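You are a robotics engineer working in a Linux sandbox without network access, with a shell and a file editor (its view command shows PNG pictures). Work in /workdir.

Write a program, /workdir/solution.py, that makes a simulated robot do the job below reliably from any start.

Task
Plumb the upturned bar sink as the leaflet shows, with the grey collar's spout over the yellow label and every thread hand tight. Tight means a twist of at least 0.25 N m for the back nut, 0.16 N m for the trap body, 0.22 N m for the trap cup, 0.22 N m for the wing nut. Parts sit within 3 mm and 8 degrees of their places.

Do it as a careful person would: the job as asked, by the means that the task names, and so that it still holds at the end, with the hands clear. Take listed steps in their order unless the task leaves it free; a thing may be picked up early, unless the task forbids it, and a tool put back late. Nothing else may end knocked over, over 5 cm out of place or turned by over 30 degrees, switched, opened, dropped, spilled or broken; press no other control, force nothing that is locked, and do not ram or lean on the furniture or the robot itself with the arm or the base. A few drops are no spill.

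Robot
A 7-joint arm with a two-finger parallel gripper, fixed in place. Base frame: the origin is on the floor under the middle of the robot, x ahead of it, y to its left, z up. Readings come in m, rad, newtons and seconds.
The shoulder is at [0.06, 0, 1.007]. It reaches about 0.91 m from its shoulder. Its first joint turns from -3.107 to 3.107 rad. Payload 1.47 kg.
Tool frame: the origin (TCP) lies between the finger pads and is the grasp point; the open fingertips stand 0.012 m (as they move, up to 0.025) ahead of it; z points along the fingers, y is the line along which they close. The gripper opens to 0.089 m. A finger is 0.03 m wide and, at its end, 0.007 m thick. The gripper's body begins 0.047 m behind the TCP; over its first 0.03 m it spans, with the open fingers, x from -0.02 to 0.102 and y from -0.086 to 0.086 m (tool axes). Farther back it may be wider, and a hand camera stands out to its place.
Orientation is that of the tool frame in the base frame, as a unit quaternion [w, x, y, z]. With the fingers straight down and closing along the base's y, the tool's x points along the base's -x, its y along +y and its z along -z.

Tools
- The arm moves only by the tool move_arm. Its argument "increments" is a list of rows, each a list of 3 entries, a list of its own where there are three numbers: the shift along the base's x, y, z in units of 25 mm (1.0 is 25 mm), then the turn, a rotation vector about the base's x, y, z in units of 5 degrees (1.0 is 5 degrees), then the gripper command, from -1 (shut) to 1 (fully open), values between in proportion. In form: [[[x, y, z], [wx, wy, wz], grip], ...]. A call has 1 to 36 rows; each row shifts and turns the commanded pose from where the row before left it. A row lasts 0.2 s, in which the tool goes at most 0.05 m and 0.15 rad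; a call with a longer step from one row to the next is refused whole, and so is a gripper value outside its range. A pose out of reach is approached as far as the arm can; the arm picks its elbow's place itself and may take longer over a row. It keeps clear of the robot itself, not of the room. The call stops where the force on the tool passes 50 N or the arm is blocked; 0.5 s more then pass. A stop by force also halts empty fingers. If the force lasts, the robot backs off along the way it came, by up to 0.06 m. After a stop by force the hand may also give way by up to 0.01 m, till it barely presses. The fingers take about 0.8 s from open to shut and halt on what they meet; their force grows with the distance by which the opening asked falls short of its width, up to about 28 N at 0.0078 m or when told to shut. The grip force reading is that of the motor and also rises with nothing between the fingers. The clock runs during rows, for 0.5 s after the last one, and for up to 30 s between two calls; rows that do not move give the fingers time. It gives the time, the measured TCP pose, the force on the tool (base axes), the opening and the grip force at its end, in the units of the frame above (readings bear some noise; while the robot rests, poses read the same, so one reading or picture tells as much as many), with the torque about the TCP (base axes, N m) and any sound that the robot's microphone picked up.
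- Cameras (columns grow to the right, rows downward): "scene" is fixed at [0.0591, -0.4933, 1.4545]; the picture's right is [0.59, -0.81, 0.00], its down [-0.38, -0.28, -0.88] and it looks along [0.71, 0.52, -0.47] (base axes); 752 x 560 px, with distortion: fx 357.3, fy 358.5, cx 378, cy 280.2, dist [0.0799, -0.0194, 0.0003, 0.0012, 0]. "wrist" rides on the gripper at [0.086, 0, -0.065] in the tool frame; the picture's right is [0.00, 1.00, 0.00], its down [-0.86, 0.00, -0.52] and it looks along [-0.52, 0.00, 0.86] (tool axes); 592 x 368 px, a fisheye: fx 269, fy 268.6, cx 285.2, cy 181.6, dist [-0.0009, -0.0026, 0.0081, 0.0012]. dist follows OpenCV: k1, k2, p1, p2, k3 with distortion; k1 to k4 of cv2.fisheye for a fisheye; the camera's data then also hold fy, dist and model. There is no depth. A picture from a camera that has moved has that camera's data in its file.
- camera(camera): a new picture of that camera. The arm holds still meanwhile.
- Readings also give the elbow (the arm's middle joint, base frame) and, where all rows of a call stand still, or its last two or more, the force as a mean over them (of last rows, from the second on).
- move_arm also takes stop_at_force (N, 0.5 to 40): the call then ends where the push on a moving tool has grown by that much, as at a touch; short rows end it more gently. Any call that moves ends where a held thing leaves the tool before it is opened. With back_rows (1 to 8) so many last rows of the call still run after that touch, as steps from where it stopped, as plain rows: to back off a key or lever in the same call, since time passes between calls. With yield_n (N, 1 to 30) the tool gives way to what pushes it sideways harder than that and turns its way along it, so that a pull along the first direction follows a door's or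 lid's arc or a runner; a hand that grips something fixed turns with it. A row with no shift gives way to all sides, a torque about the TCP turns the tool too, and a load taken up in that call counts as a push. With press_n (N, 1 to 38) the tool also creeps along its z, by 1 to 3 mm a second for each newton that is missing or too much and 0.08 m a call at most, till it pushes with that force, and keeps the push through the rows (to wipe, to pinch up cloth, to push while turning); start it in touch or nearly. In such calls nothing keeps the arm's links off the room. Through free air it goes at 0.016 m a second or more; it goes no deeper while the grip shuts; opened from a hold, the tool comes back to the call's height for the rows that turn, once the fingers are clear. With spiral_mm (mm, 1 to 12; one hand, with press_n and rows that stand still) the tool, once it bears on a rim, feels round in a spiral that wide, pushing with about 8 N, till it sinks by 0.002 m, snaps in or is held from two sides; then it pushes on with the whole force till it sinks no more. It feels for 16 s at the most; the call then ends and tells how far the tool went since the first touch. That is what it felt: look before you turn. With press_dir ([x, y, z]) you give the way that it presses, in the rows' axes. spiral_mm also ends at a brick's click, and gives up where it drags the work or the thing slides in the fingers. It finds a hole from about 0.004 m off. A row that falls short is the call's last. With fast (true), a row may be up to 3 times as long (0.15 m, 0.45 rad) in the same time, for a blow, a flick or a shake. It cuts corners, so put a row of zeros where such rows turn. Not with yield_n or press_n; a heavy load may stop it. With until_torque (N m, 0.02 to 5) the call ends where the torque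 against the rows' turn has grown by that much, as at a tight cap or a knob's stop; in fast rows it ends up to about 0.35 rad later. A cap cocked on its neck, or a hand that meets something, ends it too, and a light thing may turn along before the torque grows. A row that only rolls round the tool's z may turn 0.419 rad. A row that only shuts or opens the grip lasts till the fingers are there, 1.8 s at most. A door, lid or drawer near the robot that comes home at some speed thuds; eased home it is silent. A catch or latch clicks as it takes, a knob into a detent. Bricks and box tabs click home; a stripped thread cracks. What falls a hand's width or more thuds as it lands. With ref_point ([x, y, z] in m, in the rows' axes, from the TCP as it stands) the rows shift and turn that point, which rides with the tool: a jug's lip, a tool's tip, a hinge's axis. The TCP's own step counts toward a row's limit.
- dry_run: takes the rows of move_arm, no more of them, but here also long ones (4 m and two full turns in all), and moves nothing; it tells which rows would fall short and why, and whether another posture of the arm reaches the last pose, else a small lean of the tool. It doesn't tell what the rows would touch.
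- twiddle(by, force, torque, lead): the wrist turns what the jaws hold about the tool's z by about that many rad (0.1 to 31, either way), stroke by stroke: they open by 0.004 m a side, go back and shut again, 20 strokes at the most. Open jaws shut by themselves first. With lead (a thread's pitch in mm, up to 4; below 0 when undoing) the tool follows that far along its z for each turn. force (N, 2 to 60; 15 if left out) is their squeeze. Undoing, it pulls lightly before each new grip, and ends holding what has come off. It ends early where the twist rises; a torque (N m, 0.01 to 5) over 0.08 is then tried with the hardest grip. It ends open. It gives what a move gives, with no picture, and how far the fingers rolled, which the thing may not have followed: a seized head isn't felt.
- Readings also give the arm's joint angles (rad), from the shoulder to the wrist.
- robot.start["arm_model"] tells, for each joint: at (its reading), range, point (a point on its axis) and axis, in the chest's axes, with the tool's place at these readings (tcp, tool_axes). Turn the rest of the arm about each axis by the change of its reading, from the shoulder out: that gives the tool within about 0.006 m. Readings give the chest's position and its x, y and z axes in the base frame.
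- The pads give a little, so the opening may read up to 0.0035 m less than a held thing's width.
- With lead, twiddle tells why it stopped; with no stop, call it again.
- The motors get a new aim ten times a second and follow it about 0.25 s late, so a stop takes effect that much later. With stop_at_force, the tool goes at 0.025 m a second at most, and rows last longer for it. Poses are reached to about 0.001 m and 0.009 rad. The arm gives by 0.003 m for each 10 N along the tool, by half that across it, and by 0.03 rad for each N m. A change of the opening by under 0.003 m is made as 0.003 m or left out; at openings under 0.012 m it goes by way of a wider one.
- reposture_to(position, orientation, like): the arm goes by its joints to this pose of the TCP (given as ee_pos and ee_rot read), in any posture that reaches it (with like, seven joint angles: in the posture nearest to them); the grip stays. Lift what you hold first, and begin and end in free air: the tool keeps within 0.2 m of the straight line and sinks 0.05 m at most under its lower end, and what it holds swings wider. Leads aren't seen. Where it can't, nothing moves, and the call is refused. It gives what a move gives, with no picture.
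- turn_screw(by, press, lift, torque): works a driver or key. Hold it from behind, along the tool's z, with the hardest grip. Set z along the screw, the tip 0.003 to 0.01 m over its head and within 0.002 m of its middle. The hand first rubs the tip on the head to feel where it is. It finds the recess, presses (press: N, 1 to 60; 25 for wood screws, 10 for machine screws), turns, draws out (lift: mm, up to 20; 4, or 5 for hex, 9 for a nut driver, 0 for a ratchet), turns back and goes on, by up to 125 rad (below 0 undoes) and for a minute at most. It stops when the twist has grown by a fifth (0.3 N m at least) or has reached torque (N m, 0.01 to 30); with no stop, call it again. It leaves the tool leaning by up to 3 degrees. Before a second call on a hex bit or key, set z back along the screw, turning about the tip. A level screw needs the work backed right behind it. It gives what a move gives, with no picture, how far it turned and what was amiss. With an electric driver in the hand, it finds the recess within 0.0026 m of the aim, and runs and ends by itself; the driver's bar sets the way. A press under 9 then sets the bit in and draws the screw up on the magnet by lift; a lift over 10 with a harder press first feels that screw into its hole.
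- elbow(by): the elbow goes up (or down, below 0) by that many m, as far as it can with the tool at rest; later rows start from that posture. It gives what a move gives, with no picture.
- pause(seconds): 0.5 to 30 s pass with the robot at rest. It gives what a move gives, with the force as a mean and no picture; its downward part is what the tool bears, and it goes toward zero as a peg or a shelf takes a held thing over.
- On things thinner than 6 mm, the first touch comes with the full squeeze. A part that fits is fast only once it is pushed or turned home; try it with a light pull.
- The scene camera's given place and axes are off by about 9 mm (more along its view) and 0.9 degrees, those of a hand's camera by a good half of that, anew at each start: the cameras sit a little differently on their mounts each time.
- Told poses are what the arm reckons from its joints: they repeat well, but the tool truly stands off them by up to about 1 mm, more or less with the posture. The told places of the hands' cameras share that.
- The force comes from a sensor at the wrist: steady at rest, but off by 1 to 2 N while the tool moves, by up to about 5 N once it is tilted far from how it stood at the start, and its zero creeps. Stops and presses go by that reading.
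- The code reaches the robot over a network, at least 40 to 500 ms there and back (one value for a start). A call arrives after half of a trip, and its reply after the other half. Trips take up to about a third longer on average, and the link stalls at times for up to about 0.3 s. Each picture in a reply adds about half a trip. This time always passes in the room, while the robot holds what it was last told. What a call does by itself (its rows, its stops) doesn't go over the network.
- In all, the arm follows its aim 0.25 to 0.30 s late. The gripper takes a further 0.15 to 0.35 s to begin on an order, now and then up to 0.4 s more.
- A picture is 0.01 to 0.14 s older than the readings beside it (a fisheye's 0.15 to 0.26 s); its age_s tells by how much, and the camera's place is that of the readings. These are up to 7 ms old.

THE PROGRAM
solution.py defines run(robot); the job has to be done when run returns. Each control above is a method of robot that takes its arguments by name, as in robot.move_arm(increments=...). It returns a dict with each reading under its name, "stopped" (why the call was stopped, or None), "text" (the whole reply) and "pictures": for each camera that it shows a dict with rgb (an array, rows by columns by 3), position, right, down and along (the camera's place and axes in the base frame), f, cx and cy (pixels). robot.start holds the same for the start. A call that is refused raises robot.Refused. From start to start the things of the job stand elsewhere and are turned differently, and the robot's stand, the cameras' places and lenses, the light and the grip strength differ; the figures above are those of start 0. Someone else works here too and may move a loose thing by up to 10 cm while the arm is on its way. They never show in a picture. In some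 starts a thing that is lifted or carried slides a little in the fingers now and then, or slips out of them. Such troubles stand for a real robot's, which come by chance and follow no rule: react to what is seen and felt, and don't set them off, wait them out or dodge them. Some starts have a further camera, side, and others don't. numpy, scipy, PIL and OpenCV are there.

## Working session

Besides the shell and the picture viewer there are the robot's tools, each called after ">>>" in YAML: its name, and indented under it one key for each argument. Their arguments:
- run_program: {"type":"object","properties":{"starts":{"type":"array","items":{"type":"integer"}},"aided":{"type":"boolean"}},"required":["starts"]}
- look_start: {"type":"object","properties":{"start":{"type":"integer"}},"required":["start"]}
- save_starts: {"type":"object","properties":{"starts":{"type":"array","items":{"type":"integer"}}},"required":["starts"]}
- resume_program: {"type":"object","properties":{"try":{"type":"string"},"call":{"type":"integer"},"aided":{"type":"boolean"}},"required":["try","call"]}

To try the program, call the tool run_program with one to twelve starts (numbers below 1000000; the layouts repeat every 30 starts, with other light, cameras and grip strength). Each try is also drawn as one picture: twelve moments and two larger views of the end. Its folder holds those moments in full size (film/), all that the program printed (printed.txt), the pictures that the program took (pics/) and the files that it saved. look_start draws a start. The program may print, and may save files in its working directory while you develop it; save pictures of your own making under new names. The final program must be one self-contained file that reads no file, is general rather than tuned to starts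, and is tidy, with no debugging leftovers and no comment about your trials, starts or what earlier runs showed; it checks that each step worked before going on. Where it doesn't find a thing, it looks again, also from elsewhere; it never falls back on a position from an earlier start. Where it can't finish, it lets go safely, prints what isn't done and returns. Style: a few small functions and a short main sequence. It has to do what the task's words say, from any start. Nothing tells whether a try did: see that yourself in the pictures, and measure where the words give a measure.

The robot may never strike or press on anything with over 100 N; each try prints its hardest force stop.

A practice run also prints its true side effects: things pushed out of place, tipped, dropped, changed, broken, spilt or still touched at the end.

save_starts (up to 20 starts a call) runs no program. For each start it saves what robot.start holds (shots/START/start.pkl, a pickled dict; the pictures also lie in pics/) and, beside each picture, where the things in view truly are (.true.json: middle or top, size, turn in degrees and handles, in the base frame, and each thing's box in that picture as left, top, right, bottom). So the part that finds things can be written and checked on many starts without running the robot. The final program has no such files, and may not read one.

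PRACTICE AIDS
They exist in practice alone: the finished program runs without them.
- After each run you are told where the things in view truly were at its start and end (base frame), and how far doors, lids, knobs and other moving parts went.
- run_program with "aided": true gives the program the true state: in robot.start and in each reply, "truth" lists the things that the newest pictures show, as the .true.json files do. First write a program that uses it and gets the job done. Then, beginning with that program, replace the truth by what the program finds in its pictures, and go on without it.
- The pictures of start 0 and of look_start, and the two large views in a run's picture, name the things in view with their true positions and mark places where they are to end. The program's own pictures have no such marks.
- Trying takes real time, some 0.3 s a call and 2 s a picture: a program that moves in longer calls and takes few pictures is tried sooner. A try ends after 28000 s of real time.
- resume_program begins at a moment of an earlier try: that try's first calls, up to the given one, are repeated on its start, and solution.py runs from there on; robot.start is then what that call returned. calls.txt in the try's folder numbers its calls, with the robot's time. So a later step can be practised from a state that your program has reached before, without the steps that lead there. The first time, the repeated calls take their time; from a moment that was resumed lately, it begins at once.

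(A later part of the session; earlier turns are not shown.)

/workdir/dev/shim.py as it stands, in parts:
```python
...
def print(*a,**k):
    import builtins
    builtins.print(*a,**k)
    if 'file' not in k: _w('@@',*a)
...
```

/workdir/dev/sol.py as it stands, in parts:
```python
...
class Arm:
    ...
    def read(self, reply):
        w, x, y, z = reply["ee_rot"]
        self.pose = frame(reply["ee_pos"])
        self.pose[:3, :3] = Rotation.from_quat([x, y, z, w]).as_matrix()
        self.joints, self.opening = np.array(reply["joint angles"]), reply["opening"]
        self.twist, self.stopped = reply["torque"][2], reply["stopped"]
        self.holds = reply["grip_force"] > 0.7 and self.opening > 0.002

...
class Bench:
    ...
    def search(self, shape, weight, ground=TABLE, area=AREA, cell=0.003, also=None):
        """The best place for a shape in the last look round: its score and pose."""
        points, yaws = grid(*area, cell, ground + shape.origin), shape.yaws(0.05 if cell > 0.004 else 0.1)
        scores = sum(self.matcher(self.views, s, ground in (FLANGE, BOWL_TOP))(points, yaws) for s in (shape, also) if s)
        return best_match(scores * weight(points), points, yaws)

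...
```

```bash
cd /workdir; cat > dev/pops.py <<'EOF'
import glob,re,sys,numpy as np
n=0; T=[]
for f in sorted(glob.glob('/workdir/runs/*/log.txt')):
    if f.split('/')[3]<sys.argv[1]: continue
    L=open(f).read().split('\n'); prev=None; had=False; turned=None
    for l in L:
        m=re.match(r'(\d+) [\d.]+ (\S+) mov.*?\[(.*?)\] y(\S+) t\d+ j(\S+) F\[(.*?)\] T(\S+) o(\S+) g(\S+)',l)
        if l.startswith('## stroke wing'): turned=l
        if l.startswith('## fitted wing'):
            prev=None
            if turned: T.append(float(re.search(r'turned=(\S+)',turned).group(1)))
        if not m: continue
        z=float(m.group(3).split(',')[2]); o=float(m.group(8))
        if 'fork_again>feel' in m.group(2): prev=z; had=True
        elif 'stroke' in m.group(2) and prev:
            if z>prev+0.002 or o<0.0122: print(f.split('/')[3],(turned or '')[18:],l[:175])
            prev=z
        else: prev=None
    n+=had
print(n,np.percentile(T,[0,10,50,90,100]))
EOF
python3 dev/pops.py 0; grep -l "hardest at" runs/*/log.txt
```

```text
029_start61  turned=28.62 twist=0.02 191 314.7 tighten>stroke>roll mov [0.4764, 0.1292, 0.8031] y-2.72 t0 j2.63 F[1.1, 0.6, 3.4] T0.01 o0.0128 g0.0 
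029_start61  turned=34.4 twist=0.03 210 350.2 tighten>stroke>roll mov [0.4756, 0.1299, 0.7948] y-1.41 t1 j1.42 F[-0.6, 0.9, -0.2] T0.01 o0.0112 g0.2 STOP stopped in row 11: the torque grew by the amount asked; t
029_start61  turned=34.4 twist=0.03 215 358.1 tighten>stroke>roll mov [0.4757, 0.1297, 0.7954] y-1.55 t0 j1.55 F[-0.3, 0.2, -0.2] T0.58 o0.0088 g28.3 
029_start68  turned=23.62 twist=0.04 173 262.8 tighten>stroke>roll mov [0.347, 0.0379, 0.8037] y-2.66 t0 j2.70 F[-2.8, 0.0, 5.3] T0.03 o0.0133 g0.5 
029_start80  turned=28.14 twist=0.04 224 382.3 tighten>stroke>roll mov [0.5004, 0.0941, 0.8038] y-2.85 t0 j2.59 F[0.5, -1.0, 4.5] T0.03 o0.0132 g0.1 
032_start102  turned=29.02 twist=0.05 253 466.2 tighten>stroke>roll mov [0.4773, 0.0853, 0.803] y-2.85 t0 j2.64 F[0.6, -0.6, 4.2] T-0.01 o0.0129 g0.2 
032_start102  turned=35.37 twist=0.04 271 506.9 tighten>stroke>roll mov [0.4759, 0.0858, 0.7967] y-1.17 t0 j1.07 F[0.2, 0.1, -0.1] T0.15 o0.0107 g5.8 STOP stopped in row 8: the torque grew by the amount asked; the
032_start102  turned=35.37 twist=0.04 272 508.6 tighten>stroke>roll mov [0.4758, 0.0858, 0.7968] y-1.20 t0 j1.10 F[0.1, 0.1, 0.0] T0.22 o0.0115 g7.9 
032_start108  turned=24.98 twist=0.04 248 342.6 tighten>stroke>roll mov [0.5608, 0.0488, 0.8039] y-2.87 t0 j2.66 F[-0.4, -1.1, 4.8] T0.03 o0.0132 g0.5 
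032_start108  turned=27.85 twist=0.01 254 353.5 tighten>stroke>roll mov [0.5609, 0.0486, 0.8036] y-2.89 t0 j2.65 F[0.7, -0.1, 3.4] T0.04 o0.0132 g0.6 
032_start108  turned=33.9 twist=0.04 268 377.6 tighten>stroke>roll mov [0.561, 0.0485, 0.7966] y-1.40 t0 j1.27 F[0.7, -1.6, 0.7] T0.16 o0.0108 g5.1 STOP stopped in row 9: the torque grew by the amount asked; the 
032_start108  turned=33.9 twist=0.04 269 378.8 tighten>stroke>roll mov [0.561, 0.0486, 0.7966] y-1.42 t0 j1.29 F[1.1, -2.2, 0.4] T0.2 o0.0117 g6.2 
032_start115  turned=24.66 twist=0.03 183 299.8 tighten>stroke>roll mov [0.5759, 0.0841, 0.8032] y-2.79 t0 j2.64 F[-1.0, -0.7, 5.2] T0.03 o0.0128 g0.0 
032_start115  turned=33.51 twist=0.02 203 339.7 tighten>stroke>roll mov [0.5753, 0.0867, 0.7973] y-1.29 t0 j1.24 F[1.0, -0.5, -0.3] T0.19 o0.0103 g6.3 STOP stopped in row 9: the torque grew by the amount asked; th
032_start115  turned=33.51 twist=0.02 209 348.2 tighten>stroke>roll mov [0.5761, 0.0858, 0.8007] y-1.46 t0 j1.41 F[-1.7, -0.8, 7.0] T0.02 o0.0 g3.5 
032_start90  turned=21.77 twist=0.01 238 362.1 tighten>stroke>roll mov [0.6792, 0.2187, 0.805] y-2.71 t0 j2.68 F[-1.5, 0.5, 4.2] T0.02 o0.0128 g0.2 
032_start91  turned=28.93 twist=0.0 194 288.5 tighten>stroke>roll mov [0.4747, 0.1282, 0.8033] y-2.73 t0 j2.68 F[-0.2, 0.5, 4.2] T0.02 o0.0128 g0.1 
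032_start91  turned=35.12 twist=0.03 209 315.4 tighten>stroke>roll mov [0.4746, 0.1282, 0.7967] y-1.29 t0 j1.26 F[0.0, -0.2, 0.2] T0.33 o0.0099 g12.2 STOP stopped in row 9: the torque grew by the amount asked; th
032_start94  turned=34.97 twist=0.03 247 415.3 tighten>stroke>roll mov [0.5141, 0.0902, 0.7974] y-1.29 t0 j1.25 F[-1.0, -0.1, -0.1] T0.37 o0.0109 g13.3 STOP stopped in row 9: the torque grew by the amount asked; 
034_start120  turned=33.35 twist=0.03 225 414.0 tighten>stroke>roll mov [0.6779, 0.2193, 0.7965] y-1.33 t0 j1.37 F[0.3, -0.4, 0.5] T0.26 o0.0104 g9.5 STOP stopped in row 8: the torque grew by the amount asked; the
034_start121  turned=34.56 twist=0.03 230 342.9 tighten>stroke>roll mov [0.4738, 0.1285, 0.7961] y-1.17 t0 j1.18 F[0.1, 0.6, -0.2] T0.24 o0.0111 g8.9 STOP stopped in row 8: the torque grew by the amount asked; the
034_start124  turned=33.63 twist=0.02 236 336.0 tighten>stroke>roll mov [0.5142, 0.0868, 0.7974] y-1.26 t0 j1.13 F[1.3, -1.9, 0.1] T0.17 o0.0106 g5.9 STOP stopped in row 8: the torque grew by the amount asked; the
034_start124  turned=33.63 twist=0.02 237 337.1 tighten>stroke>roll mov [0.514, 0.087, 0.7974] y-1.29 t0 j1.16 F[1.7, -2.2, 0.2] T0.22 o0.0118 g7.3 
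034_start132  turned=33.92 twist=0.04 268 381.4 tighten>stroke>roll mov [0.4774, 0.0837, 0.7964] y-1.29 t0 j1.09 F[0.5, -1.1, -0.2] T0.3 o0.0116 g10.4 STOP stopped in row 7: the torque grew by the amount asked; th
034_start138  turned=32.86 twist=0.02 216 390.4 tighten>stroke>roll mov [0.5598, 0.049, 0.7962] y-1.36 t0 j1.09 F[0.1, -0.1, 0.3] T0.19 o0.0112 g6.4 STOP stopped in row 8: the torque grew by the amount asked; the 
034_start138  turned=32.86 twist=0.02 217 392.0 tighten>stroke>roll mov [0.5598, 0.0489, 0.7962] y-1.38 t0 j1.11 F[0.2, 0.0, 0.0] T0.26 o0.0116 g8.1 
034_start145  turned=33.18 twist=0.04 201 330.0 tighten>stroke>roll mov [0.5769, 0.0842, 0.7973] y-1.14 t0 j1.10 F[0.6, -0.8, 0.0] T0.11 o0.0105 g2.9 STOP stopped in row 8: the torque grew by the amount asked; the
034_start145  turned=33.18 twist=0.04 202 331.5 tighten>stroke>roll mov [0.5768, 0.0844, 0.7973] y-1.17 t0 j1.14 F[0.7, -2.3, 0.2] T0.17 o0.0115 g5.5 
037_start154  turned=33.93 twist=0.03 273 468.8 tighten>stroke>roll mov [0.5143, 0.0878, 0.796] y-1.26 t0 j1.18 F[1.0, -2.2, 0.0] T0.28 o0.0116 g8.8 STOP stopped in row 8: the torque grew by the amount asked; the 
037_start154  turned=33.93 twist=0.03 274 470.1 tighten>stroke>roll mov [0.5142, 0.0879, 0.796] y-1.28 t1 j1.20 F[1.6, -1.7, -0.2] T0.3 o0.012 g9.0 
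037_start154  turned=33.93 twist=0.03 275 471.3 tighten>stroke>roll mov [0.5141, 0.088, 0.796] y-1.31 t1 j1.23 F[1.8, -1.9, -0.2] T0.31 o0.012 g10.2 
039_start186  turned=32.52 twist=0.03 229 449.1 tighten>stroke>roll mov [0.6075, 0.1829, 0.7955] y-1.37 t0 j1.50 F[-0.3, 0.2, 0.0] T0.17 o0.0107 g5.5 STOP stopped in row 10: the torque grew by the amount asked; th
039_start186  turned=32.52 twist=0.03 230 450.6 tighten>stroke>roll mov [0.6075, 0.1828, 0.7955] y-1.39 t0 j1.52 F[-0.2, -0.4, 0.1] T0.24 o0.0116 g7.1 
039_start187  turned=31.48 twist=0.03 222 426.5 tighten>stroke>roll mov [0.6553, 0.1788, 0.7977] y-2.88 t0 j2.79 F[-0.4, -0.3, 0.2] T0.27 o0.0112 g10.1 STOP stopped in row 5: the torque grew by the amount asked; t
039_start187  turned=34.29 twist=0.05 229 437.4 tighten>stroke>roll mov [0.6555, 0.1785, 0.7955] y0.10 t0 j0.08 F[-0.7, -0.3, 0.1] T0.11 o0.0104 g3.4 STOP stopped in row 4: the torque grew by the amount asked; the
039_start187  turned=34.29 twist=0.05 230 438.8 tighten>stroke>roll mov [0.6556, 0.1785, 0.7956] y0.07 t0 j0.11 F[-0.5, -0.6, 0.2] T0.18 o0.0116 g5.7 
039_start189  turned=31.14 twist=0.04 216 367.0 tighten>stroke>roll mov [0.6003, 0.127, 0.7962] y-2.98 t0 j2.76 F[0.1, 0.0, -0.1] T0.23 o0.0105 g8.0 STOP stopped in row 5: the torque grew by the amount asked; the 
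039_start189  turned=31.14 twist=0.04 217 368.3 tighten>stroke>roll mov [0.6003, 0.127, 0.7962] y-3.01 t0 j2.78 F[-0.1, -0.3, -0.2] T0.26 o0.0109 g8.3 
039_start189  turned=31.14 twist=0.04 218 369.5 tighten>stroke>roll mov [0.6003, 0.127, 0.7962] y-3.04 t0 j2.81 F[0.1, -0.2, -0.1] T0.28 o0.0109 g9.3 
039_start189  turned=31.14 twist=0.04 219 370.8 tighten>stroke>roll mov [0.6003, 0.127, 0.7962] y-3.06 t0 j2.83 F[-0.1, -0.2, 0.1] T0.3 o0.0112 g9.4 
039_start189  turned=31.14 twist=0.04 220 372.0 tighten>stroke>roll mov [0.6004, 0.127, 0.7962] y-3.09 t0 j2.86 F[0.3, -0.3, -0.2] T0.33 o0.0116 g9.5 
039_start190  turned=37.09 twist=0.04 202 393.7 tighten>stroke>roll mov [0.3877, 0.1946, 0.7962] y0.18 t0 j0.35 F[0.2, -0.1, 0.2] T0.28 o0.0112 g9.7 STOP stopped in row 4: the torque grew by the amount asked; the 
039_start190  turned=37.09 twist=0.04 210 407.7 tighten>stroke>roll mov [0.3883, 0.1951, 0.8001] y-0.06 t0 j0.60 F[-2.5, 3.6, 8.4] T0.01 o0.0204 g5.8 
039_start191  turned=33.23 twist=0.03 217 410.5 tighten>stroke>roll mov [0.5363, 0.0444, 0.7966] y-1.30 t0 j1.05 F[-0.4, 0.9, 0.3] T0.02 o0.0104 g0.1 STOP stopped in row 8: the torque grew by the amount asked; the
040_start193  turned=31.26 twist=0.03 267 449.2 tighten>stroke>roll mov [0.6036, 0.1478, 0.7972] y-2.84 t0 j2.69 F[0.0, 0.2, 0.0] T0.15 o0.0108 g5.5 STOP stopped in row 3: the torque grew by the amount asked; the 
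040_start194  turned=34.45 twist=0.03 323 512.3 tighten>stroke>roll mov [0.4679, 0.1291, 0.7961] y-1.30 t0 j1.27 F[0.3, 0.6, -0.5] T0.14 o0.0111 g5.4 STOP stopped in row 8: the torque grew by the amount asked; the
040_start194  turned=34.45 twist=0.03 324 513.5 tighten>stroke>roll mov [0.4678, 0.1292, 0.7961] y-1.33 t0 j1.29 F[-0.2, 0.6, -0.5] T0.21 o0.0119 g6.8 
040_start196  turned=34.22 twist=0.03 358 653.8 tighten>stroke>roll mov [0.5135, 0.0174, 0.7963] y-1.42 t1 j1.14 F[1.1, -1.2, 0.0] T0.03 o0.0104 g1.5 STOP stopped in row 8: the torque grew by the amount asked; the
040_start218  turned=31.01 twist=0.03 214 385.5 tighten>stroke>roll mov [0.3465, 0.0389, 0.7969] y-2.49 t0 j2.83 F[0.4, -0.2, 0.0] T0.17 o0.0108 g6.3 
040_start218  turned=31.01 twist=0.03 215 386.8 tighten>stroke>roll mov [0.3465, 0.039, 0.7969] y-2.51 t0 j2.85 F[0.3, -0.2, 0.0] T0.24 o0.0112 g7.6 
040_start218  turned=33.73 twist=0.24 250 441.8 tighten>stroke>roll mov [0.3452, 0.0399, 0.7958] y0.45 t0 j-0.09 F[-0.1, -0.2, 0.2] T0.16 o0.0104 g5.1 STOP stopped in row 4: the torque grew by the amount asked; th
040_start218  turned=33.73 twist=0.24 251 443.1 tighten>stroke>roll mov [0.3453, 0.04, 0.7959] y0.42 t0 j-0.07 F[0.2, 0.0, 0.1] T0.09 o0.0112 g2.7 
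042_start228  turned=33.36 twist=0.03 299 591.6 tighten>stroke>roll mov [0.561, 0.0499, 0.7966] y-1.42 t0 j1.26 F[-0.3, -0.5, -0.3] T0.41 o0.0104 g14.3 STOP stopped in row 8: the torque grew by the amount asked; t
042_start229  turned=31.34 twist=0.04 234 431.6 tighten>stroke>roll mov [0.6653, 0.1703, 0.7966] y-2.84 t0 j2.76 F[-0.1, 0.1, -0.1] T0.2 o0.0108 g6.7 STOP stopped in row 4: the torque grew by the amount asked; the
042_start229  turned=34.18 twist=0.0 243 444.9 tighten>stroke>roll mov [0.6655, 0.1702, 0.7957] y0.03 t0 j0.14 F[-0.2, 0.6, -0.3] T0.16 o0.0112 g5.2 STOP stopped in row 4: the torque grew by the amount asked; the
042_start229  turned=34.18 twist=0.0 244 446.2 tighten>stroke>roll mov [0.6656, 0.1702, 0.7957] y0.00 t0 j0.16 F[-0.5, 0.1, -0.6] T0.21 o0.012 g6.1 
042_start230  turned=34.1 twist=0.04 279 510.8 tighten>stroke>roll mov [0.4979, 0.0947, 0.7978] y-1.47 t0 j1.37 F[-0.2, -1.0, -0.1] T0.2 o0.0113 g6.4 STOP stopped in row 9: the torque grew by the amount asked; th
042_start230  turned=34.1 twist=0.04 280 512.1 tighten>stroke>roll mov [0.4978, 0.0949, 0.7978] y-1.50 t0 j1.40 F[0.7, -2.1, -0.2] T0.27 o0.012 g8.4 
042_start232  turned=34.33 twist=0.06 236 414.0 tighten>stroke>roll mov [0.5074, 0.1745, 0.7968] y-0.12 t0 j0.27 F[-0.4, -0.5, -0.5] T0.36 o0.0104 g13.3 STOP stopped in row 4: the torque grew by the amount asked; 
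042_start233  turned=34.18 twist=0.02 211 367.9 tighten>stroke>roll mov [0.5133, -0.0152, 0.7965] y-1.32 t0 j1.01 F[0.7, -1.5, 0.0] T0.39 o0.0099 g13.0 STOP stopped in row 7: the torque grew by the amount asked; t
042_start237  turned=33.58 twist=0.03 221 428.1 tighten>stroke>roll mov [0.5372, 0.0917, 0.7957] y-1.67 t0 j1.55 F[0.4, -0.2, 0.2] T0.14 o0.0096 g5.1 STOP stopped in row 10: the torque grew by the amount asked; th
042_start237  turned=33.58 twist=0.03 222 429.5 tighten>stroke>roll mov [0.5372, 0.0918, 0.7958] y-1.69 t0 j1.58 F[0.1, -0.2, 0.1] T0.17 o0.0104 g5.9 
042_start237  turned=33.58 twist=0.03 223 430.9 tighten>stroke>roll mov [0.5372, 0.0919, 0.7958] y-1.72 t0 j1.61 F[0.1, -0.1, 0.0] T0.24 o0.0112 g7.5 
042_start237  turned=33.58 twist=0.03 224 432.4 tighten>stroke>roll mov [0.5372, 0.0921, 0.7958] y-1.75 t0 j1.63 F[0.0, 0.2, 0.1] T0.3 o0.012 g9.9 
043_start240  turned=33.33 twist=0.02 338 561.2 tighten>stroke>roll mov [0.678, 0.2155, 0.7973] y-1.53 t0 j1.55 F[-1.4, -2.8, 0.8] T0.3 o0.0109 g9.7 STOP stopped in row 10: the torque grew by the amount asked; the
043_start240  turned=33.33 twist=0.02 339 562.4 tighten>stroke>roll mov [0.6779, 0.216, 0.7972] y-1.55 t0 j1.58 F[-0.7, -2.9, 0.0] T0.25 o0.0115 g8.1 
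043_start241  turned=34.23 twist=0.03 307 546.5 tighten>stroke>roll mov [0.4755, 0.1287, 0.7965] y-1.34 t1 j1.30 F[-0.9, -0.2, 3.8] T0.17 o0.0101 g2.6 STOP stopped in row 9: the torque grew by the amount asked; th
043_start243  turned=33.73 twist=0.02 387 756.1 tighten>stroke>roll mov [0.5243, 0.0386, 0.7971] y-1.18 t0 j0.95 F[0.6, -0.7, -0.5] T0.02 o0.0105 g1.0 STOP stopped in row 7: the torque grew by the amount asked; th
043_start244  turned=33.62 twist=0.03 417 695.3 tighten>stroke>roll mov [0.5122, 0.0931, 0.7963] y-1.13 t0 j1.03 F[0.8, -0.5, 0.2] T0.29 o0.0115 g10.5 STOP stopped in row 7: the torque grew by the amount asked; th
043_start245  turned=34.53 twist=0.03 339 582.1 tighten>stroke>roll mov [0.4821, 0.0105, 0.7963] y-1.35 t0 j1.04 F[-3.3, 0.3, 1.4] T0.18 o0.0108 g6.5 STOP stopped in row 7: the torque grew by the amount asked; the
043_start245  turned=34.53 twist=0.03 344 589.3 tighten>stroke>roll mov [0.4823, 0.0104, 0.7967] y-1.48 t0 j1.17 F[-0.1, -1.0, 0.0] T0.56 o0.0079 g27.7 
044_start301  turned=34.34 twist=0.04 221 432.4 tighten>stroke>roll mov [0.475, 0.1282, 0.7958] y-1.24 t0 j1.21 F[-0.7, 0.0, 0.2] T0.25 o0.0104 g8.0 STOP stopped in row 8: the torque grew by the amount asked; the 
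044_start302  turned=32.46 twist=0.03 217 350.8 tighten>stroke>roll mov [0.5061, 0.1994, 0.7973] y-1.33 t0 j1.32 F[0.4, 0.2, 0.4] T0.36 o0.01 g13.2 STOP stopped in row 9: the torque grew by the amount asked; the c
044_start303  turned=33.32 twist=0.04 224 379.7 tighten>stroke>roll mov [0.5273, 0.0346, 0.7959] y-1.34 t0 j1.06 F[0.0, -0.9, 0.0] T0.29 o0.0115 g10.4 STOP stopped in row 7: the torque grew by the amount asked; th
044_start303  turned=33.32 twist=0.04 225 381.0 tighten>stroke>roll mov [0.5272, 0.0346, 0.7959] y-1.36 t0 j1.08 F[-0.5, -0.7, 0.0] T0.32 o0.012 g10.3 
044_start304  turned=33.54 twist=0.03 286 500.9 tighten>stroke>roll mov [0.5136, 0.0889, 0.7961] y-1.32 t0 j1.17 F[-0.3, -1.0, -0.7] T0.27 o0.0107 g8.2 STOP stopped in row 8: the torque grew by the amount asked; t
044_start304  turned=33.54 twist=0.03 287 502.2 tighten>stroke>roll mov [0.5135, 0.089, 0.7961] y-1.34 t0 j1.19 F[-0.6, -0.5, -0.8] T0.3 o0.0115 g9.8 
044_start304  turned=33.54 twist=0.03 288 503.5 tighten>stroke>roll mov [0.5135, 0.089, 0.7961] y-1.37 t0 j1.22 F[-0.5, -0.4, -0.9] T0.35 o0.0115 g10.5 
044_start305  turned=34.81 twist=0.03 227 378.3 tighten>stroke>roll mov [0.4825, 0.0091, 0.7975] y-1.22 t0 j0.91 F[0.4, -1.2, 0.3] T0.24 o0.0104 g8.1 STOP stopped in row 7: the torque grew by the amount asked; the
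044_start305  turned=34.81 twist=0.03 228 379.6 tighten>stroke>roll mov [0.4824, 0.0093, 0.7975] y-1.24 t0 j0.93 F[0.6, -2.3, 0.1] T0.27 o0.0109 g9.0 
044_start305  turned=34.81 twist=0.03 229 380.8 tighten>stroke>roll mov [0.4823, 0.0094, 0.7975] y-1.27 t0 j0.96 F[0.8, -2.1, 0.3] T0.32 o0.0117 g10.6 
044_start306  turned=32.77 twist=0.03 213 443.0 tighten>stroke>roll mov [0.6076, 0.1827, 0.7962] y-1.38 t0 j1.35 F[0.6, -0.6, -0.3] T0.28 o0.0111 g10.1 STOP stopped in row 9: the torque grew by the amount asked; t
045_start247  turned=31.46 twist=0.03 308 619.2 tighten>stroke>roll mov [0.6556, 0.1776, 0.7967] y-2.84 t0 j2.76 F[0.8, 2.0, 0.2] T0.15 o0.0107 g5.4 STOP stopped in row 4: the torque grew by the amount asked; the 
< truncated lines 84-87 >
....67 o0.0084 g27.5 
045_start249  turned=31.45 twist=0.03 276 466.1 tighten>stroke>roll mov [0.5987, 0.1255, 0.7969] y-2.79 t0 j2.58 F[-0.1, -1.1, 0.5] T0.19 o0.0115 g6.8 STOP stopped in row 13: the torque grew by the amount asked; t
045_start249  turned=31.45 twist=0.03 279 470.2 tighten>stroke>roll mov [0.5985, 0.1254, 0.7969] y-2.87 t0 j2.65 F[-0.4, -1.0, 0.4] T0.26 o0.012 g8.5 
045_start250  turned=36.95 twist=0.04 480 917.0 tighten>stroke>roll mov [0.3881, 0.1946, 0.7949] y0.07 t0 j0.46 F[-0.7, 0.2, 0.1] T0.26 o0.0116 g9.8 STOP stopped in row 5: the torque grew by the amount asked; the 
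045_start250  turned=36.95 twist=0.04 481 918.3 tighten>stroke>roll mov [0.3881, 0.1946, 0.7949] y0.04 t0 j0.49 F[-0.5, 0.0, 0.2] T0.31 o0.0119 g9.4 
045_start250  turned=36.95 twist=0.04 482 919.6 tighten>stroke>roll mov [0.3881, 0.1946, 0.7949] y0.02 t0 j0.52 F[-0.5, -0.3, 0.1] T0.31 o0.0119 g9.9 
045_start251  turned=33.45 twist=0.03 265 432.6 tighten>stroke>roll mov [0.5364, 0.044, 0.7972] y-1.31 t0 j1.09 F[1.0, -2.0, 0.2] T0.11 o0.0109 g4.5 STOP stopped in row 8: the torque grew by the amount asked; the 
045_start251  turned=33.45 twist=0.03 266 433.8 tighten>stroke>roll mov [0.5362, 0.0441, 0.7972] y-1.34 t0 j1.11 F[1.8, -1.6, 0.2] T0.16 o0.0116 g6.0 
046_start253  turned=33.9 twist=-0.01 226 370.5 tighten>stroke>roll mov [0.6024, 0.1496, 0.7963] y-0.10 t0 j0.21 F[-1.1, -1.1, 0.6] T0.33 o0.0116 g11.5 STOP stopped in row 4: the torque grew by the amount asked; t
046_start255  turned=34.2 twist=0.02 269 472.6 tighten>stroke>roll mov [0.5071, -0.0127, 0.7959] y-1.43 t0 j1.09 F[1.1, -0.8, -0.6] T0.12 o0.0099 g4.4 STOP stopped in row 8: the torque grew by the amount asked; t
046_start256  turned=34.26 twist=0.03 225 387.9 tighten>stroke>roll mov [0.5123, 0.0187, 0.796] y-1.20 t0 j0.96 F[0.0, 0.1, 0.3] T0.26 o0.0108 g9.4 STOP stopped in row 7: the torque grew by the amount asked; the c
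046_start257  turned=37.58 twist=0.06 486 972.4 tighten>stroke>roll mov [0.4097, 0.0909, 0.7957] y0.38 t0 j-0.12 F[0.0, -0.9, 0.2] T0.16 o0.0104 g5.7 STOP stopped in row 2: the torque grew by the amount asked; the
046_start257  turned=37.58 twist=0.06 487 973.7 tighten>stroke>roll mov [0.4097, 0.0909, 0.7957] y0.35 t0 j-0.09 F[0.1, -0.9, 0.1] T0.22 o0.0107 g6.5 
046_start257  turned=37.58 twist=0.06 488 975.1 tighten>stroke>roll mov [0.4097, 0.091, 0.7957] y0.32 t0 j-0.06 F[0.2, -1.0, 0.0] T0.23 o0.0113 g7.1 
046_start257  turned=37.58 twist=0.06 489 976.5 tighten>stroke>roll mov [0.4098, 0.091, 0.7957] y0.29 t0 j-0.03 F[0.2, -0.8, -0.1] T0.25 o0.0116 g8.3 
046_start257  turned=37.58 twist=0.06 490 977.8 tighten>stroke>roll mov [0.4098, 0.091, 0.7958] y0.26 t0 j0.00 F[0.0, -0.8, -0.1] T0.27 o0.0116 g8.1 
046_start257  turned=37.58 twist=0.06 491 979.2 tighten>stroke>roll mov [0.4098, 0.091, 0.7958] y0.23 t0 j0.03 F[0.1, -1.2, -0.1] T0.3 o0.0119 g9.4 
046_start260  turned=34.17 twist=0.03 237 400.9 tighten>stroke>roll mov [0.4977, 0.0966, 0.7958] y-1.52 t0 j1.42 F[-1.4, 0.3, 0.1] T0.25 o0.012 g8.5 STOP stopped in row 9: the torque grew by the amount asked; the 
047_start261  turned=32.33 twist=0.03 235 430.9 tighten>stroke>roll mov [0.7319, 0.1171, 0.7962] y-2.74 t0 j2.65 F[0.4, -0.5, 0.1] T0.26 o0.0116 g10.0 STOP stopped in row 13: the torque grew by the amount asked; t
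047_start261  turned=32.33 twist=0.03 236 432.3 tighten>stroke>roll mov [0.7331, 0.1178, 0.8016] y-2.78 t0 j2.68 F[0.4, 0.3, 7.1] T0.01 o0.0124 g0.0 
047_start261  turned=35.26 twist=0.0 255 464.7 tighten>stroke>roll mov [0.7332, 0.1159, 0.7958] y0.34 t0 j-0.22 F[0.2, -0.4, 0.2] T0.32 o0.0116 g11.2 STOP stopped in row 4: the torque grew by the amount asked; th
047_start262  turned=34.14 twist=0.07 245 421.0 tighten>stroke>roll mov [0.5074, 0.1748, 0.7957] y-0.15 t0 j0.26 F[0.9, 0.6, -0.3] T0.2 o0.0112 g7.1 STOP stopped in row 4: the torque grew by the amount asked; the 
047_start262  turned=34.14 twist=0.07 246 422.2 tighten>stroke>roll mov [0.5072, 0.1748, 0.7957] y-0.17 t0 j0.28 F[3.0, 0.5, 0.0] T0.26 o0.012 g8.1 
047_start263  turned=34.21 twist=0.02 229 396.6 tighten>stroke>roll mov [0.5112, -0.0158, 0.7958] y-1.43 t0 j1.10 F[0.0, 0.2, 0.0] T0.14 o0.0104 g5.3 STOP stopped in row 8: the torque grew by the amount asked; the
047_start263  turned=34.21 twist=0.02 230 397.9 tighten>stroke>roll mov [0.5112, -0.0158, 0.7958] y-1.46 t0 j1.12 F[0.0, -0.3, 0.0] T0.21 o0.0112 g6.4 
047_start263  turned=34.21 twist=0.02 231 399.1 tighten>stroke>roll mov [0.5112, -0.0157, 0.7958] y-1.49 t0 j1.15 F[-0.4, -0.2, 0.2] T0.26 o0.012 g8.8 
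047_start264  turned=34.46 twist=0.04 233 409.8 tighten>stroke>roll mov [0.4944, 0.0148, 0.7961] y-1.36 t0 j1.06 F[1.0, -0.7, -0.3] T0.36 o0.01 g13.6 STOP stopped in row 8: the torque grew by the amount asked; the
047_start265  turned=33.21 twist=0.03 295 460.3 tighten>stroke>roll mov [0.5766, 0.0852, 0.7962] y-1.13 t0 j1.08 F[-2.1, 0.2, 0.0] T0.13 o0.0097 g5.0 STOP stopped in row 8: the torque grew by the amount asked; the
047_start265  turned=33.21 twist=0.03 301 468.1 tighten>stroke>roll mov [0.5782, 0.0843, 0.8011] y-1.31 t0 j1.25 F[-3.2, -0.9, 9.5] T0.04 o0.0217 g3.4 
047_start265  turned=36.05 twist=0.08 351 549.4 tighten>stroke>roll mov [0.577, 0.0867, 0.7954] y1.76 t0 j-1.44 F[0.9, -0.3, -0.4] T0.05 o0.0097 g1.4 STOP stopped in row 4: the torque grew by the amount asked; the
047_start265  turned=36.05 twist=0.08 352 550.6 tighten>stroke>roll mov [0.577, 0.0868, 0.7955] y1.73 t0 j-1.41 F[-0.8, -0.1, -0.2] T0.14 o0.0104 g4.9 
047_start265  turned=36.05 twist=0.08 353 551.8 tighten>stroke>roll mov [0.577, 0.0869, 0.7955] y1.71 t0 j-1.38 F[-0.7, 0.1, -0.3] T0.2 o0.0112 g6.8 
047_start265  turned=36.05 twist=0.08 354 553.0 tighten>stroke>roll mov [0.577, 0.087, 0.7955] y1.68 t0 j-1.36 F[-0.6, -0.2, -0.2] T0.26 o0.012 g8.3 
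048_start267  turned=33.33 twist=0.03 231 433.7 tighten>stroke>roll mov [0.538, 0.0901, 0.7963] y-1.35 t0 j1.22 F[0.8, -1.8, 0.9] T0.37 o0.0118 g13.0 STOP stopped in row 8: the torque grew by the amount asked; the
048_start268  turned=33.34 twist=0.04 233 380.8 tighten>stroke>roll mov [0.5838, 0.0134, 0.7968] y-1.33 t0 j1.14 F[0.0, -0.5, 0.3] T0.26 o0.0108 g8.8 STOP stopped in row 8: the torque grew by the amount asked; the
048_start270  turned=33.2 twist=0.03 346 600.2 tighten>stroke>roll mov [0.6771, 0.2181, 0.7975] y-1.59 t0 j1.62 F[-0.4, -1.2, 0.2] T0.16 o0.0108 g5.3 STOP stopped in row 10: the torque grew by the amount asked; t
048_start270  turned=33.2 twist=0.03 347 601.5 tighten>stroke>roll mov [0.6771, 0.2183, 0.7976] y-1.62 t0 j1.64 F[-0.2, -0.8, 0.0] T0.22 o0.0115 g6.4 
048_start271  turned=34.29 twist=0.01 332 558.8 tighten>stroke>roll mov [0.4747, 0.1261, 0.7969] y-1.39 t1 j1.34 F[1.0, -2.2, 0.3] T0.31 o0.0112 g9.0 STOP stopped in row 9: the torque grew by the amount asked; the
048_start271  turned=34.29 twist=0.01 333 560.0 tighten>stroke>roll mov [0.4746, 0.1269, 0.7966] y-1.42 t1 j1.37 F[1.4, -2.2, 0.2] T0.16 o0.012 g3.6 
048_start271  turned=34.29 twist=0.01 341 571.2 tighten>stroke>roll mov [0.4742, 0.1277, 0.7963] y-1.64 t1 j1.56 F[-0.2, 1.5, -0.1] T0.82 o0.0104 g27.2 
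048_start272  turned=32.83 twist=0.03 223 367.6 tighten>stroke>roll mov [0.5072, 0.1982, 0.7971] y-1.38 t0 j1.43 F[0.6, -2.1, 0.4] T0.16 o0.0104 g4.6 STOP stopped in row 10: the torque grew by the amount asked; th
048_start272  turned=32.83 twist=0.03 224 368.9 tighten>stroke>roll mov [0.5071, 0.1984, 0.7971] y-1.42 t0 j1.46 F[1.9, -1.8, 0.3] T0.22 o0.0116 g6.6 
049_start278  turned=33.83 twist=0.07 763 1568.3 tighten>stroke>roll mov [0.3476, 0.0401, 0.7969] y0.40 t0 j0.30 F[-0.3, -0.6, 0.3] T0.4 o0.0108 g14.3 STOP stopped in row 4: the torque grew by the amount asked; th
050_start279  turned=31.5 twist=0.03 581 995.5 tighten>stroke>roll mov [0.5948, 0.1259, 0.7971] y-2.79 t1 j2.59 F[-0.1, -0.4, 0.4] T0.24 o0.0108 g8.3 STOP stopped in row 13: the torque grew by the amount asked; t
050_start279  turned=31.5 twist=0.03 591 1010.4 tighten>stroke>roll mov [0.5951, 0.1262, 0.7974] y-3.08 t1 j2.85 F[-0.4, -0.3, -0.1] T0.63 o0.012 g21.1 STOP stopped in row 1: the torque grew by the amount asked; 
050_start280  turned=36.96 twist=0.02 606 1159.4 tighten>stroke>roll mov [0.3885, 0.1941, 0.7958] y0.21 t0 j0.32 F[0.6, 0.7, 0.7] T0.16 o0.0115 g3.8 STOP stopped in row 5: the torque grew by the amount asked; the 
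050_start280  turned=36.96 twist=0.02 617 1176.8 tighten>stroke>roll mov [0.3873, 0.1942, 0.7953] y-0.11 t0 j0.65 F[-0.3, -1.2, 0.7] T0.81 o0.0111 g27.0 
051_start307  turned=31.41 twist=0.03 226 381.5 tighten>stroke>roll mov [0.6554, 0.177, 0.7956] y-2.94 t0 j2.85 F[0.1, 0.5, 0.1] T0.25 o0.0076 g26.7 STOP stopped in row 5: the torque grew by the amount asked; the 
051_start307  turned=34.28 twist=0.0 232 390.0 tighten>stroke>roll mov [0.6552, 0.1774, 0.7958] y-0.06 t0 j0.23 F[0.2, 0.5, -0.1] T0.0 o0.0116 g1.3 STOP stopped in row 4: the torque grew by the amount asked; the 
051_start309  turned=31.44 twist=0.03 229 411.7 tighten>stroke>roll mov [0.5983, 0.1273, 0.7971] y-2.79 t0 j2.59 F[-0.1, -0.3, 0.4] T0.0 o0.0104 g0.0 STOP stopped in row 13: the torque grew by the amount asked; th
051_start310  turned=37.29 twist=0.03 216 354.3 tighten>stroke>roll mov [0.3869, 0.1941, 0.7957] y0.38 t0 j0.16 F[0.2, 0.3, -0.1] T0.24 o0.0108 g8.5 STOP stopped in row 3: the torque grew by the amount asked; the 
051_start311  turned=33.49 twist=0.03 225 368.5 tighten>stroke>roll mov [0.5371, 0.0444, 0.7963] y-1.32 t0 j1.08 F[-0.2, -0.4, 1.0] T0.4 o0.0109 g13.6 STOP stopped in row 8: the torque grew by the amount asked; th
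051_start312  turned=34.48 twist=0.03 262 484.8 tighten>stroke>roll mov [0.4764, 0.0856, 0.7957] y-1.39 t0 j1.21 F[0.2, 0.3, -0.5] T0.27 o0.012 g8.9 STOP stopped in row 8: the torque grew by the amount asked; the 
051_start312  turned=34.48 twist=0.03 267 494.1 tighten>stroke>roll mov [0.4765, 0.0849, 0.7961] y-1.53 t0 j1.34 F[0.2, 0.0, -0.2] T0.0 o0.0104 g0.1 
051_start313  turned=31.26 twist=0.05 298 558.0 tighten>stroke>roll mov [0.6052, 0.1493, 0.8016] y-2.85 t1 j2.69 F[1.0, 0.1, 2.6] T-0.01 o0.0122 g2.9 STOP stopped in row 4: the torque grew by the amount asked; the
051_start313  turned=34.07 twist=0.04 310 575.9 tighten>stroke>roll mov [0.6033, 0.1487, 0.7956] y0.19 t0 j-0.05 F[-0.3, -0.8, -0.1] T0.11 o0.0102 g3.7 STOP stopped in row 3: the torque grew by the amount asked; t
051_start313  turned=34.07 twist=0.04 311 577.3 tighten>stroke>roll mov [0.6034, 0.1487, 0.7957] y0.16 t0 j-0.03 F[0.4, -0.7, -0.5] T0.17 o0.0112 g5.8 
051_start314  turned=34.5 twist=0.03 271 499.1 tighten>stroke>roll mov [0.4676, 0.1276, 0.7975] y-1.25 t0 j1.21 F[1.0, -1.8, 0.0] T0.29 o0.0116 g10.3 STOP stopped in row 8: the torque grew by the amount asked; th
051_start314  turned=34.5 twist=0.03 272 500.5 tighten>stroke>roll mov [0.4671, 0.1278, 0.7975] y-1.27 t0 j1.24 F[1.7, -1.8, -0.2] T0.3 o0.0121 g10.5 
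051_start317  turned=37.43 twist=0.06 212 463.8 tighten>stroke>roll mov [0.4098, 0.0917, 0.7966] y0.27 t0 j-0.00 F[0.3, -1.0, 0.1] T0.28 o0.0108 g9.3 STOP stopped in row 3: the torque grew by the amount asked; the
051_start318  turned=33.37 twist=0.03 236 403.6 tighten>stroke>roll mov [0.561, 0.0488, 0.7962] y-1.37 t0 j1.22 F[0.9, -0.9, -0.3] T0.22 o0.0119 g7.5 STOP stopped in row 8: the torque grew by the amount asked; the
052_start316  turned=33.72 twist=0.04 220 423.3 tighten>stroke>roll mov [0.5141, 0.0197, 0.796] y-1.08 t0 j0.80 F[0.4, 0.2, 0.0] T0.0 o0.0104 g1.4 STOP stopped in row 7: the torque grew by the amount asked; the co
052_start316  turned=33.72 twist=0.04 226 432.7 tighten>stroke>roll mov [0.5138, 0.0197, 0.7957] y-1.25 t0 j0.95 F[0.9, 0.3, -0.2] T0.53 o0.0085 g27.8 
052_start317  turned=37.38 twist=0.04 218 469.0 tighten>stroke>roll mov [0.4101, 0.0918, 0.7972] y0.23 t0 j0.04 F[0.5, -1.3, 0.1] T0.31 o0.0112 g9.5 STOP stopped in row 3: the torque grew by the amount asked; the 
052_start320  turned=34.11 twist=0.04 224 418.5 tighten>stroke>roll mov [0.4984, 0.0951, 0.7957] y-1.42 t0 j1.32 F[0.1, -0.9, 0.5] T0.36 o0.0105 g12.0 STOP stopped in row 9: the torque grew by the amount asked; th
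052_start321  turned=32.23 twist=0.04 277 479.1 tighten>stroke>roll mov [0.7306, 0.1166, 0.798] y-2.78 t0 j2.68 F[0.4, -0.1, -0.1] T0.14 o0.0109 g4.8 STOP stopped in row 13: the torque grew by the amount asked; th
052_start321  turned=32.23 twist=0.04 278 480.3 tighten>stroke>roll mov [0.7307, 0.1167, 0.798] y-2.80 t0 j2.70 F[0.3, 0.2, -0.4] T0.21 o0.0112 g5.9 
052_start321  turned=32.23 twist=0.04 279 481.6 tighten>stroke>roll mov [0.7307, 0.1167, 0.798] y-2.83 t0 j2.73 F[0.3, 0.6, 0.0] T0.24 o0.0116 g7.0 
052_start321  turned=32.23 twist=0.04 280 482.8 tighten>stroke>roll mov [0.7307, 0.1167, 0.7981] y-2.86 t0 j2.75 F[0.5, 0.2, -0.2] T0.26 o0.0121 g7.7 
052_start321  turned=32.23 twist=0.04 281 484.1 tighten>stroke>roll mov [0.7307, 0.1167, 0.7981] y-2.89 t0 j2.78 F[0.3, 0.6, -0.1] T0.27 o0.0121 g8.5 
052_start322  turned=31.37 twist=0.02 234 446.3 tighten>stroke>roll mov [0.5091, 0.178, 0.8015] y-2.97 t0 j2.78 F[0.2, 3.5, 2.8] T0.01 o0.0027 g1.3 STOP stopped in row 5: the force on the tool passed its limit at 
052_start323  turned=34.12 twist=0.03 230 367.7 tighten>stroke>roll mov [0.5123, -0.015, 0.7965] y-1.38 t0 j1.05 F[-0.6, -0.1, 0.5] T0.41 o0.0087 g14.3 STOP stopped in row 8: the torque grew by the amount asked; t
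052_start325  turned=33.11 twist=0.03 264 461.5 tighten>stroke>roll mov [0.5773, 0.0837, 0.7966] y-1.45 t0 j1.36 F[0.8, -0.9, 0.1] T0.03 o0.0108 g0.6 STOP stopped in row 9: the torque grew by the amount asked; the
052_start326  turned=34.08 twist=0.03 279 560.0 tighten>stroke>roll mov [0.4563, 0.1918, 0.7959] y-1.18 t1 j1.29 F[0.1, -0.2, 0.2] T0.3 o0.0112 g10.8 STOP stopped in row 8: the torque grew by the amount asked; the
052_start327  turned=33.37 twist=0.03 228 403.3 tighten>stroke>roll mov [0.5397, 0.0912, 0.8009] y-1.36 t1 j1.23 F[0.0, -0.4, 9.0] T-0.02 o0.0084 g0.1 STOP stopped in row 9: the torque grew by the amount asked; th
052_start327  turned=36.21 twist=0.0 287 498.3 tighten>stroke>roll mov [0.537, 0.0924, 0.7955] y1.74 t0 j-1.38 F[-0.1, -1.1, 0.4] T0.25 o0.0109 g7.8 STOP stopped in row 4: the torque grew by the amount asked; the
052_start327  turned=36.21 twist=0.0 288 499.6 tighten>stroke>roll mov [0.5369, 0.0925, 0.7955] y1.72 t0 j-1.36 F[-0.1, -0.3, 0.4] T0.31 o0.0115 g8.8 
052_start328  turned=33.28 twist=0.03 228 363.7 tighten>stroke>roll mov [0.5834, 0.0125, 0.7967] y-1.33 t0 j1.13 F[0.6, -0.1, 0.1] T0.12 o0.0103 g5.0 STOP stopped in row 8: the torque grew by the amount asked; the
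052_start328  turned=33.28 twist=0.03 229 364.9 tighten>stroke>roll mov [0.5834, 0.0124, 0.7968] y-1.37 t0 j1.16 F[0.5, 0.0, -0.2] T0.19 o0.0115 g7.0 
106 [33.71 34.06 35.05 36.33 40.63]
runs/034_start121/log.txt
runs/036_start108/log.txt
runs/049_start275/log.txt
runs/049_start278/log.txt
runs/052_start322/log.txt
```

```bash
cd /workdir; for r in $(ls runs | cut -c1-3 | uniq | head -32); do d=$(ls -d runs/${r}_* | head -1); echo "$r $(grep -ci fork $d/solution.py) $(grep -c twiddle $d/solution.py) $(wc -l < $d/solution.py) $(grep -i wing $d/printed.txt 2>/dev/null | head -1 | cut -c1-90)"; done; grep -h "passed its limit" runs/034_start121/log.txt runs/036_start108/log.txt | cut -c1-220; cat dev/exp.py | head -50
```

```text
002    
004 0 0 37 [{'name': 'bar sink', 'centre': [0.474, 0.238, 0.818], 'size': [0.3, 0.23, 0.156], 'yaw': 
005 0 0 45 
006 0 0 65 
007 0 0 73    TRUTH wing nut [0.479, -0.048, 0.782] 82.0 0 [0.04, 0.018, 0.02]
008 0 0 62    TRUTH wing nut [0.476, 0.127, 0.78] 120.0 1 [0.04, 0.018, 0.02]
009 0 0 74    TRUTH wing nut [0.476, 0.127, 0.776] 93.0 1 [0.04, 0.018, 0.02]
010 0 0 72    TRUTH wing nut [0.476, 0.128, 0.767] -161.0 0 [0.04, 0.018, 0.02]
011 0 0 75    TRUTH wing nut [0.476, 0.128, 0.767] 69.0 0 [0.04, 0.018, 0.02]
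012 0 0 64 
013 0 0 66 
014 0 0 58 
015 0 0 58 
016 0 0 68 
017 0 0 112 
018 0 0 113 
019 0 0 113 
020 0 0 115 
021 0 1 102 
022 0 0 110 
023 0 0 155 
024 0 0 164 
025 0 0 175 
026 0 0 171 
027 0 0 168 
028 0 0 119 
029 7 0 1159 Stopped: the hand did not get through (stopped in row 3: the held thing left the tool; the
030 7 0 1190 
031 7 0 1197 
032 7 0 1200 t=513.0 n=276 fitted wing nut  bar sink [0.477, 0.195, 0.818] -90.0 0 | wing nut [0.477, 0
033 7 0 1249 
034 7 0 1254 
317 475.1 lower>feel mov [0.4723, 0.2727, 0.8706] y1.57 t0 j-0.92 F[-0.3, 0.3, -0.5] T-0.02 o0.0559 g21.9 STOP stopped in row 31: the force on the tool passed its limit at 50 N (the readings are from after the stop); the
84 106.8 travel rep [0.5487, 0.1584, 0.8666] y1.56 t1 j-1.23 F[0.3, -1.0, 0.2] T0.0 o0.022 g0.1 STOP the force on the tool passed its limit at 158 N (the readings are from after the stop); the commanded pose is  stops so
@@ X Trouble('a move was stopped (the force on the tool passed its limit at 158 N (the readings are from after the stop); the commanded pose is now the measured one)')
# experiment harness: appended after shim.py; defines X(robot) -> arm, and truth()
def X(robot,width):
    global _R
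    robot.start.setdefault('arm_model',START1['arm_model'])
    _R=_Spy(robot); _T['aided']=True; arm=Arm(_R); arm.width=width; return arm
def truth(*names):
    for t in _R.camera(camera='wrist').get('truth',[]):
        if t['name'] in names: _w('   TRUTH',t['name'],t['centre'],t['yaw'],t['tilt'])grep: runs/002_start1/solution.py: No such file or directory
grep: runs/002_start1/solution.py: No such file or directory
bash: runs/002_start1/solution.py: No such file or directory
```

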